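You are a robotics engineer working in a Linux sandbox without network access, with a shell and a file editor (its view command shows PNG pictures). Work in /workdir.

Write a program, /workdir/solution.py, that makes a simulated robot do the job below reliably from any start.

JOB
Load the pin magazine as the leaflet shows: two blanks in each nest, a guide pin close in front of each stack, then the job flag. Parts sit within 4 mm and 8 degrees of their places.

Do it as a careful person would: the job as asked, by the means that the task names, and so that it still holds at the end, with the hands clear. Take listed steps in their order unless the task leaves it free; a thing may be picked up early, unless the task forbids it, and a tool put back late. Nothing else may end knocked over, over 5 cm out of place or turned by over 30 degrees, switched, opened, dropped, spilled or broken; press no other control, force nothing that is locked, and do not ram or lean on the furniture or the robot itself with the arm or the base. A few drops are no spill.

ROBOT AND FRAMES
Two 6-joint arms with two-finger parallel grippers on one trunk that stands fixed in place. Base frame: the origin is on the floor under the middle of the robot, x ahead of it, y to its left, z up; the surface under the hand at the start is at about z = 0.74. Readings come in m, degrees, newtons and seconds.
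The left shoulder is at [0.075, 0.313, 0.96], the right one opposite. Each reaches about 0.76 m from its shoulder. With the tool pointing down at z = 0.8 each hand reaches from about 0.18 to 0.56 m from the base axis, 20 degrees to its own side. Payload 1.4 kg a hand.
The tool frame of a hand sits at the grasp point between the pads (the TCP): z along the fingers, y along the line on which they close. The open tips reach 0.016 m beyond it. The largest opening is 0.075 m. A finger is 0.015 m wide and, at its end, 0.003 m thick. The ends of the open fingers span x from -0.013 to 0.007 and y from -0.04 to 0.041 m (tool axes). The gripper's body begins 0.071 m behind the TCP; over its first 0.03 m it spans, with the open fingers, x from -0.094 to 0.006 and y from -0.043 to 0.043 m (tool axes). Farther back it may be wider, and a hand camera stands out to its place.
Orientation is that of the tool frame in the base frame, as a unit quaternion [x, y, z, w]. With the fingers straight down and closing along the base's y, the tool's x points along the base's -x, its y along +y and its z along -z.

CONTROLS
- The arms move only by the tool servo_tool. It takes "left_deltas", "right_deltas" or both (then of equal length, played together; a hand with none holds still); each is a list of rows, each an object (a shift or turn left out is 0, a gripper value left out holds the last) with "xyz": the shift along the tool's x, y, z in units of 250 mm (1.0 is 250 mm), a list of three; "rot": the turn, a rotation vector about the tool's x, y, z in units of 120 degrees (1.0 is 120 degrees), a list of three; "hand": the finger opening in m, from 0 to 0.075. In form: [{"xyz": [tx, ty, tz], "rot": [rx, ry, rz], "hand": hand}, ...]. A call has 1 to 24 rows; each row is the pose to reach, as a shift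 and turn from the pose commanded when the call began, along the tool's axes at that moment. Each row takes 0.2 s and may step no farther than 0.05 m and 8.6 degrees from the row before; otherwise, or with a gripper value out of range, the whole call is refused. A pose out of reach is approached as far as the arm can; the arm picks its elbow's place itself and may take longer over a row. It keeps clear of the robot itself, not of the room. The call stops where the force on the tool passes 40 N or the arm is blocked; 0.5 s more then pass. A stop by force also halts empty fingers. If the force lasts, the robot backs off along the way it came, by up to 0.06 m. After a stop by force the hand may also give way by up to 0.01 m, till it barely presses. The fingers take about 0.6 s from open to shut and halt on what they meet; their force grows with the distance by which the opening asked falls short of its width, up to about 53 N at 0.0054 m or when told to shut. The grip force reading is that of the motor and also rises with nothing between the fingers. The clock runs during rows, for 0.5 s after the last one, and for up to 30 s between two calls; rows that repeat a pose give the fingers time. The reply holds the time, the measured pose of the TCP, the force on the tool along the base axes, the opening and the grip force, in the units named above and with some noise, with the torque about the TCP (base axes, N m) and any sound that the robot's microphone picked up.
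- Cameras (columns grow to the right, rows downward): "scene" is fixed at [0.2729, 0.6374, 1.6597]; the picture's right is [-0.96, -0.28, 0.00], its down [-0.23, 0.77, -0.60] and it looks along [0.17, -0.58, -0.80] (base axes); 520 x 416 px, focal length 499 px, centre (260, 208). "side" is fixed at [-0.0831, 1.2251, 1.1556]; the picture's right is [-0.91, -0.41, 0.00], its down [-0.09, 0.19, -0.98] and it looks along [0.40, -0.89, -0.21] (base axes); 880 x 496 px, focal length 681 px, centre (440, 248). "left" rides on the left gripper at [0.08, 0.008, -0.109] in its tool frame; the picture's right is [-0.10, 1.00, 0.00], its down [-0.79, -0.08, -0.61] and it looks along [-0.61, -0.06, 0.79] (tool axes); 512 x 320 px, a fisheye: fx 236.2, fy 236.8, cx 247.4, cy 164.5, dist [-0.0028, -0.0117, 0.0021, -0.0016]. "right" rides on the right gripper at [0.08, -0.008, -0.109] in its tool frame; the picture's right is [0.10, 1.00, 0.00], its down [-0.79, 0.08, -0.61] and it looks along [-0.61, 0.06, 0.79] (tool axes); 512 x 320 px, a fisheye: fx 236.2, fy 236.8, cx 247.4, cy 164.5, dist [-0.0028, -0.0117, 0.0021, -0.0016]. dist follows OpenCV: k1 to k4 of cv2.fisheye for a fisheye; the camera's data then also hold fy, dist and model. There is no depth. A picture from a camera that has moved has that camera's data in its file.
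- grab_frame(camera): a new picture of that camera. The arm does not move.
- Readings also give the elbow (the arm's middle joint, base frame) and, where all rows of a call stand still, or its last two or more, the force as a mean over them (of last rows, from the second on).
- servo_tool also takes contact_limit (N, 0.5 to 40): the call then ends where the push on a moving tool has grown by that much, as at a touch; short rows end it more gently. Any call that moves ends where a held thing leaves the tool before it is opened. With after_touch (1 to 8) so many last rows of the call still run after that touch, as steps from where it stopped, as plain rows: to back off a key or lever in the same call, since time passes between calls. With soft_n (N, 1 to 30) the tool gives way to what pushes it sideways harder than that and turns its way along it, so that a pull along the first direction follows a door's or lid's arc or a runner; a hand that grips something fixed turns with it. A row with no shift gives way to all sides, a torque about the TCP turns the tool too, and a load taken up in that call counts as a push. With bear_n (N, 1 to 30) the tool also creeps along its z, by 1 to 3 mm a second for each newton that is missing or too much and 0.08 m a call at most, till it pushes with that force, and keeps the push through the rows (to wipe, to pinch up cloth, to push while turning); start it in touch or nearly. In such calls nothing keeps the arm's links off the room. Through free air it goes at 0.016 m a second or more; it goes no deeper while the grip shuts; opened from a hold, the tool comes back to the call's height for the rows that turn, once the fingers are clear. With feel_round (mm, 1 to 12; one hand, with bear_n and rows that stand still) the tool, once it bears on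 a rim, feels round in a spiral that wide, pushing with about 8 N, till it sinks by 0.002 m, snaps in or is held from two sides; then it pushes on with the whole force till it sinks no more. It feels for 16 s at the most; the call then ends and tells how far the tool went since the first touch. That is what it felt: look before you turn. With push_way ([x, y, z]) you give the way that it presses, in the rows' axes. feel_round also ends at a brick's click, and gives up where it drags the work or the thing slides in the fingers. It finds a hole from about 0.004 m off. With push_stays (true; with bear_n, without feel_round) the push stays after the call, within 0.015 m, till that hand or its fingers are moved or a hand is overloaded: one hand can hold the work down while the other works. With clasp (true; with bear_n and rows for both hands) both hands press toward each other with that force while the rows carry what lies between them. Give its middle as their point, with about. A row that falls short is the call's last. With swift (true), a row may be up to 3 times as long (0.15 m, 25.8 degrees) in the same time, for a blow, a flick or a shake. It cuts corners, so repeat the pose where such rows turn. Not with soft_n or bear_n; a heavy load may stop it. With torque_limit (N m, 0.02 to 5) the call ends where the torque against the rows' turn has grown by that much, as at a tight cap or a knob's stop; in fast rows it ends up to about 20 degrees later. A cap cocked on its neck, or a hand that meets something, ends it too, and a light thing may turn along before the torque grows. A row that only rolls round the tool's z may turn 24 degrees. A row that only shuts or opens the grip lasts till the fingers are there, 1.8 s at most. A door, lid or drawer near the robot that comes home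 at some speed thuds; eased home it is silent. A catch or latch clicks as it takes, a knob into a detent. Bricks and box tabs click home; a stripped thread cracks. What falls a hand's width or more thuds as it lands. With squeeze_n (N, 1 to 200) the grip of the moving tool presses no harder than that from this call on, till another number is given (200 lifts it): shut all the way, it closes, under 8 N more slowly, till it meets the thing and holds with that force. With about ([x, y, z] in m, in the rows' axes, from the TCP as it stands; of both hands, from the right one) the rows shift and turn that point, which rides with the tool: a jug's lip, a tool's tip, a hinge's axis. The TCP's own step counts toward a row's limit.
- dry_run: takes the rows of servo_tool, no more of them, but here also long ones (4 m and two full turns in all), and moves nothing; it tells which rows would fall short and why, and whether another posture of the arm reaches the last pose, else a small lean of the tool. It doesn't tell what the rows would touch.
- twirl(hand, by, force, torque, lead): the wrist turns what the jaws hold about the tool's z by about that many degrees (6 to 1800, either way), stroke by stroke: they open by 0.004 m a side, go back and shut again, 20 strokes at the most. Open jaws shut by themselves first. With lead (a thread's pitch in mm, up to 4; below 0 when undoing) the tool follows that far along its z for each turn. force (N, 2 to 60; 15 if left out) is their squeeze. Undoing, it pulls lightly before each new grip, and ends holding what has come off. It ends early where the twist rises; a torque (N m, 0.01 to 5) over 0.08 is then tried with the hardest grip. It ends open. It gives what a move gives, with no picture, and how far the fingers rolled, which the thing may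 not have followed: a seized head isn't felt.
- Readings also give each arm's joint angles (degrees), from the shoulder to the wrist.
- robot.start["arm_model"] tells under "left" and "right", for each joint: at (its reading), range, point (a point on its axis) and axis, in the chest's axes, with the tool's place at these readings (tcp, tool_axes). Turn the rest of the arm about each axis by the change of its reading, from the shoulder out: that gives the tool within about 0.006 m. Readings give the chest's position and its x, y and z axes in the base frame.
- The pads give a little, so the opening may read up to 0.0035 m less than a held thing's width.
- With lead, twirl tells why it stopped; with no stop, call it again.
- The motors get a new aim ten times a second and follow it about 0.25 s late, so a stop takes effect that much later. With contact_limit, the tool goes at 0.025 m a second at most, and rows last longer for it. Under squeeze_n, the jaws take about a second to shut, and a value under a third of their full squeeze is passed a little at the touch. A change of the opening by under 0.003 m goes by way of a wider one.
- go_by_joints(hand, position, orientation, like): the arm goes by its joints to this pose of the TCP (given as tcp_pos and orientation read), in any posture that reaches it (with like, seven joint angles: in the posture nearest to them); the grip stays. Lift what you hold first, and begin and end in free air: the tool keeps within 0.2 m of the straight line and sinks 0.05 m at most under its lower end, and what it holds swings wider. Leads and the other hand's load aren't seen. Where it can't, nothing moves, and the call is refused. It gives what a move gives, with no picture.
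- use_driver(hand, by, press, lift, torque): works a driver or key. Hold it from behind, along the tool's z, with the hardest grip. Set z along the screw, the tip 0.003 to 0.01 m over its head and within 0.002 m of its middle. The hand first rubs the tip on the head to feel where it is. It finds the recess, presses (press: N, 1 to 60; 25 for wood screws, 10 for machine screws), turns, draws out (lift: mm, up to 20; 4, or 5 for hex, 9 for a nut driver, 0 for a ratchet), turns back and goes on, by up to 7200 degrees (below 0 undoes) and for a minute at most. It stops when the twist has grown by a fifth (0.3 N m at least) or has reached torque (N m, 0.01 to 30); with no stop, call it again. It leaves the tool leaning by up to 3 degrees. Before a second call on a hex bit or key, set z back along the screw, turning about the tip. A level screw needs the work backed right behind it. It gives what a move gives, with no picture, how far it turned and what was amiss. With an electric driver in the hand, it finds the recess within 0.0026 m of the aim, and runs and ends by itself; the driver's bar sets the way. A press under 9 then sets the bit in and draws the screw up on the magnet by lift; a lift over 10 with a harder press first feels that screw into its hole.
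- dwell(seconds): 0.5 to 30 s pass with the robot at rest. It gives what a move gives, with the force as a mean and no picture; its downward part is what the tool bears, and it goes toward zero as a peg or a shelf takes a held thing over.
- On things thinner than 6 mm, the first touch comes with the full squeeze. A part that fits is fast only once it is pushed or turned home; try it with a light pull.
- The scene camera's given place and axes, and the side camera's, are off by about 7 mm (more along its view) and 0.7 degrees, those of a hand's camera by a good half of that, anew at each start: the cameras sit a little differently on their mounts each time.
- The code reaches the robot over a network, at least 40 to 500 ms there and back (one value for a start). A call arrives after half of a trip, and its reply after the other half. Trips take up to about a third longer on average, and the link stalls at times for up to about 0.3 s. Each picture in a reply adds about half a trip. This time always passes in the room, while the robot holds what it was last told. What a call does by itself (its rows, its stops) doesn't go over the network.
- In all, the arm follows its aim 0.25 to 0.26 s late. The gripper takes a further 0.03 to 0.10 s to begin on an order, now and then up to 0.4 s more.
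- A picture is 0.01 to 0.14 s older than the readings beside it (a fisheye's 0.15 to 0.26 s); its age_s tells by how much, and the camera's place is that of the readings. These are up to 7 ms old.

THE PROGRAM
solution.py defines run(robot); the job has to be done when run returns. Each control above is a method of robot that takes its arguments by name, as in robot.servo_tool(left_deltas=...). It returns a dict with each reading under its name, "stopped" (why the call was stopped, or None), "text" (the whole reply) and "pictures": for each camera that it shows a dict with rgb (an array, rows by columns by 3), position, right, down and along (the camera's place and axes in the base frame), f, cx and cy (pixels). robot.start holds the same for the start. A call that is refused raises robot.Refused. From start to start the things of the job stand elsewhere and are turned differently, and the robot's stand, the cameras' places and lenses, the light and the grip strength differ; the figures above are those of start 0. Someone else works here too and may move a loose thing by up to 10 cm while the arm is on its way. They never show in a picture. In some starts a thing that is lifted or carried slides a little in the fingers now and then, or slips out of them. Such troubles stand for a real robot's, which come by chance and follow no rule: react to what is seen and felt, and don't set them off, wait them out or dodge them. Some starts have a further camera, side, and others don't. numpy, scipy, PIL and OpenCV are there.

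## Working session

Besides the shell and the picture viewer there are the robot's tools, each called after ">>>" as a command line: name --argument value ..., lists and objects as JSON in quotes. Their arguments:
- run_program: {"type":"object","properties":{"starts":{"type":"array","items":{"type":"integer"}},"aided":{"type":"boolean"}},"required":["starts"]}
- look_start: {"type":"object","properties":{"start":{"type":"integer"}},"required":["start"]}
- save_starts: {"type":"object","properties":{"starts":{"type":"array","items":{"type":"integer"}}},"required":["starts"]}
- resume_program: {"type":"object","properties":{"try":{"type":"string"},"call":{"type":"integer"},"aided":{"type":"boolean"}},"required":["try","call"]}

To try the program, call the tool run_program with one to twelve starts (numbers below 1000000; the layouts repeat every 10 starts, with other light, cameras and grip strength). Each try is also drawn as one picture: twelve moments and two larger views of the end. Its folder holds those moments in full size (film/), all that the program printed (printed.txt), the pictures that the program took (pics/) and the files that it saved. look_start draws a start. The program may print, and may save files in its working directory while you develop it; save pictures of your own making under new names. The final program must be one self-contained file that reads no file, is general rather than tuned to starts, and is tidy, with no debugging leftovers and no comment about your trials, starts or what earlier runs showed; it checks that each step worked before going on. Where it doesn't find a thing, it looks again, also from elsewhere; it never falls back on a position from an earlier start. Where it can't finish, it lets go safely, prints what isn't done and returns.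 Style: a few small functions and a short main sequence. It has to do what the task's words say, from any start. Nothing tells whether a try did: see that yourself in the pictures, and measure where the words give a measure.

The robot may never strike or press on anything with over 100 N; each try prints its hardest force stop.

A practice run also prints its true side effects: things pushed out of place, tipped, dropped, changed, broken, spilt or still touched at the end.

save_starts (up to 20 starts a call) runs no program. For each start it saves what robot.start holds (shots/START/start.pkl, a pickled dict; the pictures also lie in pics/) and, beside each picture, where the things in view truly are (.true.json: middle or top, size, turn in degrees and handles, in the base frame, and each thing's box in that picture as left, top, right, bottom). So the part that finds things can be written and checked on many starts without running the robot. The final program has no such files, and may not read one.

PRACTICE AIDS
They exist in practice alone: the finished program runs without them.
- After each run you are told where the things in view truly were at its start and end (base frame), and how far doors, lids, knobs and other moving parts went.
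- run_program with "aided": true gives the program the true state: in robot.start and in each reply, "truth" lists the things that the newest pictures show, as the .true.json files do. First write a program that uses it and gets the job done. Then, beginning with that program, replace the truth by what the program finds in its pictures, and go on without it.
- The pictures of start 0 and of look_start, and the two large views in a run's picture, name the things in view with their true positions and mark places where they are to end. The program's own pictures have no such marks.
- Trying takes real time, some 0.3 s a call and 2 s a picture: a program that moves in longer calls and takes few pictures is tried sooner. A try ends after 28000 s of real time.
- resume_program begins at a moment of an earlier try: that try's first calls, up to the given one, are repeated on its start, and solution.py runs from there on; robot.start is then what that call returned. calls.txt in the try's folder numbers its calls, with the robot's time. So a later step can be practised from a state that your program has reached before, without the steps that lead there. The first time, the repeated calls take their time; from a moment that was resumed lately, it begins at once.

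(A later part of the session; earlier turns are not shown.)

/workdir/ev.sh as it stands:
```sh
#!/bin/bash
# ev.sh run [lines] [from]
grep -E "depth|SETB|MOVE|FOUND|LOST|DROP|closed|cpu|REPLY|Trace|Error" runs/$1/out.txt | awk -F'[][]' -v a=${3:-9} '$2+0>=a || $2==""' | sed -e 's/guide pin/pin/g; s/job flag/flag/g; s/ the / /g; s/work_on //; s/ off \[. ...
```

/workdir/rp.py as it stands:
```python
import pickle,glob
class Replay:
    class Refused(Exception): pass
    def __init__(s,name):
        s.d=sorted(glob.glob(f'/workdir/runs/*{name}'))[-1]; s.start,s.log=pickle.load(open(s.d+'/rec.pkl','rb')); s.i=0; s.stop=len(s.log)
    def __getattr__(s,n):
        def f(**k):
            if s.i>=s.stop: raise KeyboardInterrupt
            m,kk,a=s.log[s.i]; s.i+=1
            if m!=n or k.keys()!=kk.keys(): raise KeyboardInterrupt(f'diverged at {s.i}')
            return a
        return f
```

```bash
cd /workdir && cat src/3_arm.py; ./ev.sh 031_start74 60 | cut -c1-200
```

```text
# ---------------------------------------------------------------- arms

JOINTS = [0, 1, 3, 4, 5, 6]
FRICTION = np.array([0.25, 0.78, 0.42, 0.4, 0.34, 0.4]) * DEG
STIFFNESS = np.array([80, 80, 80, 10, 10, 10])  # N m / rad
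OWN_LOAD = 0.5  # N of the hand's weight that the motors don't make up for
SLACK = np.array([0.1, 0.15, 0.15, 0.25, 0.25, 0.25]) * DEG
BACKLASH, STEP_NOISE, STAND_TILT = 0.13 * DEG, 0.08 * DEG, -0.9 * DEG
JOINT_CHOICES = np.array(list(product((0, 1), repeat=6)))
EMPTY = 5 * MM
SAFE_HEIGHT, SAFE_RADIUS = TABLE + 0.125, 0.57


def pose_gap(goal, pose):
    """Shift and turn from a pose to the goal, along the base axes."""
    turn = goal[..., :3, :3] @ np.swapaxes(pose[..., :3, :3], -1, -2)
    return np.concatenate([place_of(goal) - place_of(pose), turn_of(turn)], -1)


def steps_between(start, end, stride):
    """Evenly spaced poses after start and up to end, none more than one servo row apart."""
    shift, turn = twist_of(inv(start) @ end).reshape(2, 3)
    count = 1 + int(max(norm(shift) / stride, norm(turn) / (8 * DEG)))
    shares = np.arange(1, count + 1)[:, None] / count
    return start @ frame(shares * shift, shares * turn)


class Linkage:
    """The kinematics of one arm."""

    def __init__(self, start, side):
        model = {key: np.array(value, float) for key, value in start["arm_model"][side].items()}
        chest = frame(start["chest position"], turn_of(np.array(start["chest axes"]).T))
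        self.tool = chest @ frame(model["tcp"], turn_of(model["tool_axes"].T))
        self.points, self.axes = apply(chest, model["point"][JOINTS]), unit(model["axis"][JOINTS]) @ chest[:3, :3].T
        self.zero, self.base = model["at"][JOINTS] * DEG, level(self.points[0])
        self.low = (model["range"][JOINTS, 0] + [5, 5, 27, 4, 5, 5]) * DEG  # a straighter elbow is unsteady
        self.high = (model["range"][JOINTS, 1] - [5, 5, 15, 4, 5, 5]) * DEG
        self.screws = np.zeros((6, 4, 4))
        self.screws[:, :3, :3] = np.cross(np.eye(3), self.axes[:, None])
        self.screws[:, :3, 3] = np.cross(self.points, self.axes)

    def links(self, angles):
        turn = (angles - self.zero)[..., None, None]
        links = np.eye(4) + np.sin(turn) * self.screws + (1 - np.cos(turn)) * (self.screws @ self.screws)
        for i in range(1, 6):
            links[..., i, :, :] = links[..., i - 1, :, :] @ links[..., i, :, :]
        return links

    def forward(self, angles):
        return self.links(angles)[..., 5, :, :] @ self.tool

    def jacobian(self, angles):
        links = self.links(angles)
        axes = (links[..., :3, :3] @ self.axes[..., None])[..., 0]
        levers = place_of(links[..., 5:, :, :] @ self.tool) - apply(links, self.points[:, None])[..., 0, :]
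        return np.swapaxes(np.concatenate([np.cross(axes, levers), axes], -1), -1, -2)

    def limited(self, angles):
        return np.clip(angles, self.low, self.high)

    def facing(self, goals):
        """A relaxed posture turned toward each goal."""
        swing = wrapped(bearing(place_of(goals) - self.base) - bearing(self.points[3] - self.base))
        relaxed = np.r_[self.zero[0], np.array([30, 90, 45, 90, 0]) * DEG]
        return relaxed + np.multiply.outer(swing * self.axes[0, 2], np.eye(6)[0])

    def inverse(self, goals, angles, error):
        """Readings that bring the tool nearest to the goals, place before turn, if the joints are off by error."""
        for lever in np.r_[np.geomspace(0.3, 0.05, 10), [0.05] * 4]:
            weights = np.repeat([1, lever], 3)[:, None]
            gap = weights * pose_gap(goals, self.forward(angles + error))[..., None]
            slopes = np.swapaxes(weights * self.jacobian(angles + error), -1, -2)
            damping = (1e-6 + 0.2 * (gap ** 2).sum(-2, keepdims=True)) * np.eye(6)
            for _ in range(2):
                step = np.linalg.solve(slopes @ np.swapaxes(slopes, -1, -2) + damping, slopes @ gap)[..., 0]
                slopes = slopes * np.where(step > 0, angles < self.high, angles > self.low)[..., None]
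            angles = self.limited(angles + step)
        return angles


class Arm:
    """One arm with its camera. Its pose is where the tool is believed to be, not where it is read."""

    shape = None

    def __init__(self, scene, side):
        self.scene, self.side, self.robot, self.belief = scene, side, scene.robot, scene.belief
        self.linkage = Linkage(self.robot.start, side)
        self.stand = Body(self.belief, None, None, frame(self.linkage.points[0], STAND_TILT * Y),
                          spread((8, 3, 2.5), (0.2, 0.4, 0)))
        self.offset = self.belief.add(np.array([0.7, 0.9, 0.7, 2.2, 2.3, 2.7]) * DEG)
        self.sag = self.belief.add(np.array([0, 1, 0.8, 1, 1.5, 0]) * DEG)
        self.slack = self.belief.add(SLACK)
        self.slots = np.r_[self.stand.slot, self.offset, self.sag, self.slack]
        self.angles, self.lash, self.droop, self.load = self.linkage.zero, 0.0, np.zeros(6), 0.0
        self.read(self.robot.start)
        self.aim, self.was_stopped = self.linkage.forward(self.angles), False
        mount = inv(self.aim) @ camera_pose(self.robot.start["pictures"][side])
        self.camera = Body(self.belief, None, self, mount, spread((3, 3, 6), 0.4))

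    def read(self, reply):
        angles = np.array(reply[f"{self.side}_joint angles"])[JOINTS] * DEG
        slopes = self.linkage.jacobian(angles)[:3]
        gap = reply[f"{self.side}_tcp_pos"] - place_of(self.linkage.forward(angles))
        angles += slopes.T @ np.linalg.solve(slopes @ slopes.T + 0.003 * np.eye(3), gap)
        change = angles - self.angles
        self.belief.forget(self.slack, SLACK, np.exp(-0.01 - norm(change) / (25 * DEG)))
        self.lash = np.clip(self.lash - change[0], -BACKLASH, BACKLASH)
        self.angles, self.levers, self.opening = angles, slopes[2], reply[f"{self.side}_opening"]
        self.force = np.array(reply[f"{self.side}_ft_force"])  #D

    @property
    def error(self):
        mean = self.belief.mean
        return mean[self.offset] + mean[self.sag] * self.levers + mean[self.slack] + self.lash * np.eye(6)[0]

    @property
    def pose(self):
        return self.poses_at(self.angles)

    @property
    def held(self):
        return next((body for body in self.scene.bodies if body.parent is self), None)

    @property
    def drift(self):
        return self.stand.pose @ frame(-self.linkage.points[0])

    def poses_at(self, angles):
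        return self.drift @ self.linkage.forward(angles + self.error)

    def solve(self, goals, near=None):
        near = self.linkage.facing(goals) if near is None else near
        return self.linkage.inverse(inv(self.drift) @ goals, near, self.error)

    def view(self):
        return View(self.robot.grab_frame(camera=self.side)["pictures"][self.side], self.camera, self.opening)

    def send(self, aims, **hand):
        for first in range(0, len(aims), 24):
            chunk = np.array(aims[first:first + 24])
            rows = [{"xyz": (step[:3] / 0.25).tolist(), "rot": (step[3:] / (120 * DEG)).tolist(), **hand}
                    for step in twist_of(inv(self.aim) @ chunk)]
            reply = self.robot.servo_tool(**{f"{self.side}_deltas": rows})
            self.read(reply)
            self.aim = chunk[-1]
            if reply["stopped"] or "out of reach" in reply["text"]:
                for arm in self.scene.arms:
                    arm.aim, arm.was_stopped = arm.linkage.forward(arm.angles), True
                raise Setback(f"the {self.side} arm stopped: {reply['stopped'] or 'out of reach'}")
            if self.held and self.opening < EMPTY:
                raise Setback(f"the {self.held.shape.name} is no longer between the fingers")

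    def renew_aim(self):
        """After a stop of either arm the commanded pose is known only roughly, so command one outright."""
        self.was_stopped = False
        self.read(self.robot.go_by_joints(
            hand=self.side, position=place_of(self.aim).tolist(), like=np.insert(self.angles / DEG, 2, 0).tolist(),
            orientation=Rotation.from_matrix(self.aim[:3, :3]).as_quat().tolist()))

    def grip(self, opening):
        self.send([self.aim] * 3, hand=float(np.clip(opening, 0, WIDEST)))

    def follow(self, path, free=True, push=0):
        """Pass through rows of joint readings, leading each joint by its friction and droop; push is in N, down."""
        ways = np.tanh(np.diff(np.vstack([self.angles, path]), axis=0) / (0.05 * DEG))
        aims = [self.aim]
        lift = (OWN_LOAD + self.load - push) * self.linkage.jacobian(path)[:, 2] / STIFFNESS
        led = np.maximum(path + lift + self.droop + FRICTION * ways, self.linkage.low - 2.2 * DEG)
        for aim in self.linkage.forward(led):
            aims += list(steps_between(aims[-1], aim, 0.048))
        self.send(aims[1:] + aims[-1:] * 2)
        DBG.moves.append((self.side, DBG.n, free, path[-1], self.droop + lift[-1], ways[-1], self.angles, bool(self.held)))  #D
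        if free:
            self.droop = np.clip(self.droop + 0.45 * (path[-1] - self.angles), -2.2 * DEG, 2.2 * DEG)

    def line(self, goal, stride=0.02, free=True, push=0):
        path = [self.angles]
        for pose in steps_between(self.pose, goal, stride):
            path.append(self.solve(pose, path[-1]))
        self.follow(np.array(path[1:]), free, push)

    def settle(self, goal, tolerance, point=PAD, tries=8):
        """Creep until a point of the tool is where the goal has it, moving as few joints as will do."""
        weights = np.array([1, 1, 0.6, 0.04, 0.04, 0.02])
        for allowed in np.linspace(tolerance, 1.6 * tolerance, tries):
            gap = weights * pose_gap(goal @ frame(point), self.pose @ frame(point))
            DBG.line.append(f"({norm(gap) * 1e3:.1f})")  #D
            if norm(gap[:3]) < allowed and norm(gap[3:]) < max(allowed, MM):
                return
            slopes = self.linkage.jacobian(self.angles + self.error)
            slopes[:3] += np.cross(slopes[3:].T, self.pose[:3, :3] @ point).T
            choices = weights[:, None] * slopes * JOINT_CHOICES[1:, None]
            steps = self.linkage.limited(self.angles + np.linalg.pinv(choices) @ gap) - self.angles
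            left = gap - np.einsum("nij,nj->ni", choices, steps)
            cost = (left ** 2).sum(1) + STEP_NOISE ** 2 * (choices ** 2).sum((1, 2)) + 1e-4 * (steps ** 2).sum(1)
            self.follow(self.angles + steps[[cost.argmin()]])

    def raised(self, poses):
        """The poses lifted till the hand and its load are above all things."""
        points = hand_points(self.opening)
        if self.held:
            points = np.vstack([points, apply(self.held.local, shape_points(self.held.shape))])
        return shifted(poses, np.maximum(SAFE_HEIGHT - apply(poses, points)[..., 2:].min(-2), 0) * UP)

    def cross_to(self, goal):
        """Rise, and swing to a pose straight above the goal with the hand drawn in."""
        above = self.raised(self.pose)
        if above[2, 3] > self.pose[2, 3] + 5 * MM:
            self.line(above)
        if self.was_stopped:
            self.renew_aim()
        end = self.solve(self.raised(goal), self.solve(goal))
        path = np.linspace(self.angles, end, 3 + int(abs(end - self.angles).max() / (5 * DEG)))
        poses = self.raised(self.poses_at(path))
        out = level(place_of(poses)) - self.linkage.base
        swung = np.minimum(abs(bearing(out) - bearing(out[0])), abs(bearing(out) - bearing(out[-1])))
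        inward = np.clip(norm(out, axis=1) - SAFE_RADIUS, 0, swung)
        self.follow(self.solve(shifted(poses, -inward[:, None] * unit(out)), path)[1:])

    def park(self):
        out = np.sign(self.linkage.base[1]) * 80 * DEG
        goal = shifted(hand_turn(out, 15 * DEG), self.linkage.base + 0.27 * heading(out) + 0.98 * UP)
        if norm(place_of(goal) - place_of(self.pose)) > 0.06:
            self.cross_to(goal)

    def face(self, point, distance, pitch, swing=0.0):
        """Bring the camera to look at a point from above the things."""
        turn = hand_turn(bearing(point - self.linkage.base) + swing, pitch)
        sighted = place_of(self.camera.local) + distance * unit(np.array([-0.35, 0, 0.94]))
        self.cross_to(shifted(turn, point - turn[:3, :3] @ sighted))
        if not self.held and self.opening < 0.9 * WIDEST:
            self.grip(WIDEST)

    def lay_down(self, spot):
        """Lower what is held onto the table as it sits in the fingers, and let go."""
        part, turn = self.held, hand_turn(bearing(spot - self.linkage.base), 25 * DEG)
        points = apply(turn, np.vstack([TIP_CORNERS, apply(part.local, shape_points(part.shape))]))
        goal = shifted(turn, spot - points[points[:, 2].argmin()])
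        self.cross_to(goal)
        self.line(goal, 0.01, free=False)
        part.lose()
        self.grip(WIDEST)

    def sight_fingers(self, view):
        return match(view, self, lambda: fingers_outline(self.opening), 0.6)

[28] MOVE lower blank of nest 1 right 0.0 pitch 35 spin 0 tip [-2.6 0. 12. ]
[36] closed 0.0491 [-0.1 0. 3.2]
[51] MOVE lower blank of nest 4 right 0.2 pitch 45 spin 0 tip [-1.4 0. 12. ]
[60] closed 0.0491 [ 2.3 -0.6 2.6]
[74] MOVE lower blank of nest 2 right 0.9 pitch 45 spin 0 tip [-1.4 0. 12. ]
[83] closed 0.0347 [-0.1 0.2 1.2]
[97] MOVE lower blank of nest 3 right 0.9 pitch 45 spin 0 tip [-1.4 0. 12. ]
[108] closed 0.0347 [ 1.7 0. -0.1]
[123] MOVE upper blank of nest 1 right 0.4 pitch 52 spin 0 tip [-0.5 0. 12. ]
[132] closed 0.0491 [-5.1 0.3 1.6]
[148] MOVE nudge right 16.4 pitch 78 roll 58 [-6. 56.5 0. ]
[160] FOUND large blank est [322.3 173.6 16. ] tilt 0.0 yaw 72 | est-true [ 1.3 -1.9 -0. ] true tilt 0 yaw 78.0
[160] MOVE nudge right 16.1 pitch 78 roll 77 [-17.7 55.4 0. ]
[170] FOUND large blank est [270.3 182.3 16. ] tilt 0.0 yaw 72 | est-true [ 1.4 -1.6 -0. ] true tilt 0 yaw 70.0
[173] SETBACK no grip brings a large blank to its place
[192] cpu 101
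```

```bash
cd /workdir && cat ev.sh lg.sh st.py; ls runs | tail -12; ls runs/031_start74; ./ev.sh 031_start78 70 | cut -c1-200
```

```text
#!/bin/bash
# ev.sh run [lines] [from]
grep -E "depth|SETB|MOVE|FOUND|LOST|DROP|closed|cpu|REPLY|Trace|Error" runs/$1/out.txt | awk -F'[][]' -v a=${3:-9} '$2+0>=a || $2==""' | sed -e 's/guide pin/pin/g; s/job flag/flag/g; s/ the / /g; s/work_on //; s/ off \[.*//; s/  */ /g' | cut -c1-130 | uniq -f1 | head -${2:-30}
#!/bin/bash
# lg.sh run from to [see]
d=$(ls -d /workdir/runs/*$1 | tail -1)
awk -v a=$2 -v b=$3 -v s=${4:-0} '/^      see/{p=$0;next} /^\[/{n=substr($1,2)+0} n>=a&&n<=b{if(s&&p)print p; print} {p=""}' $d/out.txt | sed 's/look //; s/ yaw [-0-9.]*//g; s/est-true/e/; s/true tilt/tt/; s/  */ /g; s/\[ /[/g; s/ \]/]/g' | cut -c1-${5:-200}
from dev import *
from rp import Replay
import sys,pickle,os
np.set_printoptions(precision=2,suppress=True,linewidth=200)
def state(run,n):
    r=Replay(run); f=f'v/states_{run}.pkl'; S=pickle.load(open(f if os.path.exists(f) else r.d+'/states.pkl','rb'))
    R=Recorder(r); r.i=n; return load_state(S[n],R),r
030_start66
030_start67
030_start68
030_start69
031_start62
031_start68
031_start72
031_start73
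031_start74
031_start75
031_start77
031_start78
calls.txt
dbg.pkl
film
film.png
out.txt
pics
printed.txt
rec.pkl
seen.pkl
solution.py
states.pkl
[28] MOVE lower blank of nest 1 left 0.3 pitch 45 spin 10 tip [-1.4 0. 12. ]
[40] closed 0.0493 [ 0.4 -0.1 0.6]
[56] MOVE lower blank of nest 4 right 0.5 pitch 35 spin 10 tip [-2.6 0. 12. ]
[68] closed 0.0493 [-0.8 1.2 2.6]
[83] MOVE lower blank of nest 2 left 4.6 pitch 59 spin 0 tip [ 0.6 0. 20. ]
[96] closed 0.0347 [-1.4 1.5 1. ]
[111] MOVE lower blank of nest 3 right 1.6 pitch 0 spin -180 tip [-4.5 0. 12. ]
[122] closed 0.0347 [3.5 1. 2.3]
[138] MOVE a free spot right 4.4 pitch 35 spin -40 tip [-2.6 0. 12. ]
[149] closed 0.0493 [-3.7 0.4 0.3]
[163] MOVE upper blank of nest 1 left 0.3 pitch 45 spin 10 tip [-1.4 0. 12. ]
[175] closed 0.0493 [-0.5 -0.6 2. ]
[193] MOVE upper blank of nest 4 right 0.5 pitch 35 spin 10 tip [-2.6 0. 12. ]
[205] closed 0.0493 [1.4 0.1 1.4]
[252] SETBACK right hand stays 7 mm off its goal
[253] MOVE upper blank of nest 4 right 12.5 pitch 41 spin 0 tip [ -4.9 -0.8 -13. ]
[298] SETBACK right hand stays 18 mm off its goal
[299] MOVE upper blank of nest 4 right 10.5 pitch 44 spin 10 tip [ -8.5 -0.3 -26.2]
[317] LOST small blank
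[344] SETBACK right hand stays 20 mm off its goal
[352] FOUND small blank est [ 35. 201.5 16. ] tilt 0.0 yaw 153 | est-true [-0.5 -0.4 -0. ] true tilt 0 yaw 160.0
[362] FOUND large blank est [ 106.8 -187.8 16. ] tilt 0.0 yaw 153 | est-true [ 0.8 0.8 -0. ] true tilt 0 yaw 186.0
[362] SETBACK no grip brings a large blank to its place
[362] MOVE upper blank of nest 4 left 0.1 pitch 35 spin 0 tip [-2.6 0. 12. ]
[370] closed 0.0493 [0.7 0.7 4.2]
[385] MOVE a free spot right 4.9 pitch 35 spin -40 tip [-2.6 0. 12. ]
[397] closed 0.035 [-0.4 -0.6 0.1]
[417] MOVE upper blank of nest 2 left 0.9 pitch 45 spin 0 tip [-1.4 0. 12. ]
[428] closed 0.035 [-0.3 0.1 1.9]
[444] MOVE upper blank of nest 3 right 1.7 pitch 0 spin -180 tip [-4.5 0. 12. ]
[456] closed 0.0347 [ 3.8 -0.1 2.5]
[473] MOVE pin of nest 1 left 1.2 pitch 45 spin 0 tip [-1.4 0. 77. ]
[485] closed 0.0109 [-0.3 -0.2 1.7]
[503] depth -0.5 [-0.1 -0.5 -7.6]
[505] depth -0.5 [ 0.1 -0.2 -9.7]
[508] MOVE pin of nest 4 left 1.1 pitch 35 spin 0 tip [-2.6 0. 77. ]
[518] closed 0.0109 [-2.3 0.1 0.4]
[535] depth -0.5 [ 0.1 -0.4 -6.1]
[537] depth -0.5 [ 0.2 -0.3 -13.9]
[540] MOVE pin of nest 2 left 1.1 pitch 35 spin 0 tip [-2.6 0. 77. ]
[549] closed 0.0109 [-0.8 1.2 0.1]
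[551] REPLY {'stopped': 'stopped in row 7 (left hand): held thing left tool; commanded pose is now measured one', 'stopped in row 
[551] SETBACK left arm stopped: stopped in row 7 (left hand): held thing left tool; commanded pose is now measured one
[552] SETBACK grip pin is no longer between fingers
[556] FOUND pin est [-213.1 -302.9 52. ] tilt 0.8 yaw 52 | est-true [ 1.1 -1.3 -0. ] true tilt 0 yaw 34.0
[556] MOVE pin of nest 2 left 1.1 pitch 35 spin 0 tip [-2.6 0. 77. ]
[566] closed 0.0109 [-0.8 -0.2 -0.4]
[579] depth -0.5 [-0. -0.9 -5.8]
[581] depth -0.5 [-0.1 -0.7 -9. ]
[584] MOVE pin of nest 3 left 1.0 pitch 35 spin 0 tip [-2.6 0. 77. ]
[592] closed 0.0109 [-0.1 0.4 2.4]
[604] depth -0.5 [-0.1 0.1 -7.5]
[606] depth -0.5 [ -0.2 0.2 -11.5]
[609] MOVE flag left 0.0 pitch 35 spin -90 tip [-0. -2.6 46. ]
[620] closed 0.0291 [ 3.4 -0.1 0.3]
[635] depth -0.5 [ 0. -0.3 -5.5]
[637] depth -0.5 [ -0.1 0.3 -17.9]
[653] cpu 165
```

```bash
cd /workdir && ./lg.sh 031_start78 193 256 1 220; cat ov.py
```

```text
 see ma0.97/0.8/314 la0.92/0.5/92 la1.00/0.7/48 sm0.96/0.6/56 sm0.89/0.4/38 sm0.93/0.3/29
[193] left est [-129. 11. 72.] tilt 0.0 | e [-0.8 -1.6 -0.] tt 0 F [-0.5 -0.4 -1.5]
[193] MOVE the upper blank of nest 4 right 0.5 pitch 35 spin 10 tip [-2.6 0. 12.] off [0. 0. 0.]
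 see ma0.95/0.8/222 ra0.98/0.7/64 la0.92/0.4/52 sm0.90/1.0/50 sm0.95/0.7/39 sm0.79/0.2/19
[199] right est [49.2 271.5 16.] tilt 0.0 | e [-2.5 0.4 -0.] tt 0 F [-1.7 0.6 0.3]
 see ma0.96/0.6/228 ra0.97/0.6/39 la0.94/0.1/90 sm0.95/0.5/65 sm0.97/0.5/31 sm0.95/0.5/20
[201] right est [49.3 271.5 16.] tilt 0.0 | e [-2.4 0.4 -0.] tt 0 F [1.1 0.4 1.2]
 see (1.6) (1.8) (0.3) ma0.89/0.8/224 la0.99/0.5/102 sm0.94/0.7/52 sm0.95/0.8/21 sm0.76/0.5/21
[204] right est [49.3 271.5 16.] tilt 0.0 | e [-2.4 0.4 -0.] tt 0 F [-0.5 0.3 0.]
[205] closed 0.0493 [1.4 0.1 1.4]
 see ma0.99/0.8/354 la0.95/0.3/102 la0.95/0.1/61 sm0.95/0.4/42 sm0.96/0.2/28 la0.94/0.3/34
[210] right est [128.6 -9.6 141.9] tilt 0.6 | e [-0.5 1.3 -0.1] tt 1 F [2.8 1.8 -0.9]
 see ma0.98/0.5/378 la!0.46/0.5/102 la0.71/4.4/105 la0.63/0.2/76 sm0.88/0.2/52 sm0.97/0.6/32 la0.86/0.5/37
[212] right est [127.3 -6.4 107.6] tilt 1.1 | e [-1.4 3.1 29.6] tt 1 F [-0.7 -0.2 -0.7]
 see (19.1) (17.8) (15.4) (15.4) (15.5) (15.3) (15.5) (15.6) ma0.93/4.6/390 la!0.51/1.3/105 la0.76/1.4/104 la0.73/0.7/85 sm0.83/0.4/46 sm0.97/0.8/34 la0.97/0.7/40
[222] right est [121.6 13. 101.2] tilt 3.5 | e [-1.4 5. 29.2] tt 1 F [-5.9 1.8 21.9]
 see (17.9) (17.1) (17.0) (17.0) (17.0) (17.0) (16.9) (16.9) ma0.91/2.3/390 la!0.36/1.0/104 la!0.57/2.1/96 la0.70/0.5/87 sm0.98/0.6/47 sm0.89/0.6/35 la0.80/1.1/40
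[231] right est [122.3 11.4 101.] tilt 3.4 | e [-0.8 3.4 29.] tt 1 F [-5.7 6.6 23.8]
 see ma0.91/0.6/389 la!0.31/1.0/104 la!0.48/1.3/96 la0.70/0.5/87 sm0.93/0.4/58 sm0.91/0.7/34 la0.80/0.6/40
[232] right est [122.4 11.1 101.2] tilt 3.5 | e [-0.7 3. 29.2] tt 1 F [-5.7 6.6 23.8]
 see (17.7) (17.5) (17.1) (17.3) (17.0) (17.1) (16.9) (16.6) ma0.90/1.6/385 la!0.39/0.5/104 la!0.53/1.6/94 la0.72/0.6/86 sm0.93/0.2/58 sm0.94/0.6/34 sm!0.12/0.1/16 la0.72/0.9/40
[241] right est [122.5 11.5 100.9] tilt 3.1 | e [-0.1 4.4 28.9] tt 1 F [-5.3 6.9 24.]
 see ma0.90/0.2/386 la!0.38/0.7/104 la!0.60/1.6/94 la0.71/0.5/86 sm0.93/0.5/58 sm0.91/0.7/34 sm!0.12/0.1/16 la0.75/0.9/40
[242] right est [122.6 11.4 101.1] tilt 3.1 | e [-0. 4.3 29.1] tt 1 F [-5.3 6.9 24.]
 see (17.5) (17.3) (16.8) (16.7) (16.7) (16.7) (16.7) (16.6) ma0.91/1.4/384 la!0.40/0.9/104 la!0.65/1.9/94 la0.67/0.8/87 sm0.91/0.3/58 sm0.94/0.8/36 sm!0.19/0.1/16 la0.80/0.7/40
[251] right est [122.5 11.5 101.] tilt 2.9 | e [-1. 4.9 29.] tt 0 F [-8.3 5.2 24.3]
 see ma0.90/0.3/384 la!0.35/0.8/104 la!0.67/2.6/90 la0.67/0.4/87 sm0.91/0.4/58 sm0.97/0.8/36 sm!0.19/0.1/16 la0.82/0.5/40
[252] right est [122.6 11.4 101.1] tilt 2.9 | e [-0.9 4.7 29.1] tt 0 F [-8.3 5.2 24.3]
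[252] SETBACK work_on the right hand stays 7 mm off its goal
Setback: the right hand stays 7 mm off its goal.
[253] MOVE the upper blank of nest 4 right 12.5 pitch 41 spin 0 tip [-4.9 -0.8 -13.] off [0. -13. 0.]
"overlay sheet: ov.py run first last [step] ; or ov.py run n1,n2,..."
import sys,glob,pickle,cv2,numpy as np
d=sorted(glob.glob(f'runs/*{sys.argv[1]}'))[-1]; start,log=pickle.load(open(d+'/rec.pkl','rb')); _,marks=pickle.load(open(d+'/dbg.pkl','rb'))
G=[i+1 for i,(n,k,a) in enumerate(log) if n=='grab_frame']
N=[min(G,key=lambda g:abs(g-int(x))) for x in sys.argv[2].split(',') if x] if ',' in sys.argv[2] else [g for g in G if int(sys.argv[2])<=g<=int(sys.argv[3])][::int(sys.argv[4]) if len(sys.argv)>4 else 1]
N=N[:12]; k=1 if len(N)>4 else 1.5 if len(N)>1 else 2.5; ims=[]; c=3 if len(N)>4 else 2 if len(N)>1 else 1
for n in N:
    cam,p=list(log[n-1][2]['pictures'].items())[0]
    im=cv2.resize(np.uint8(255*(p['rgb']/255)**.8),None,fx=k,fy=k,interpolation=cv2.INTER_CUBIC)
    for px,good,ok in marks.get(n,[]):
        for u,g in zip(px,good):
            u=np.clip((u+.5)*k-.5,-9,9999).round().astype(int); cv2.rectangle(im,tuple(u),tuple(u+(k>1.4)),((0,255,0) if ok else (0,200,255)) if g else (255,0,0),-1)
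    if cam in('left','right'): im=im[::-1,::-1].copy()
    else: im=cv2.resize(im,(int(512*k),int(320*k)),interpolation=cv2.INTER_AREA)
    cv2.putText(im,str(n),(5,25),0,.8,(255,0,0),2); ims.append(im)
ims+=[ims[0]*0]*(-len(ims)%c)
cv2.imwrite('v/a.png',np.vstack([np.hstack(ims[i:i+c]) for i in range(0,len(ims),c)])[:,:,::-1])
```

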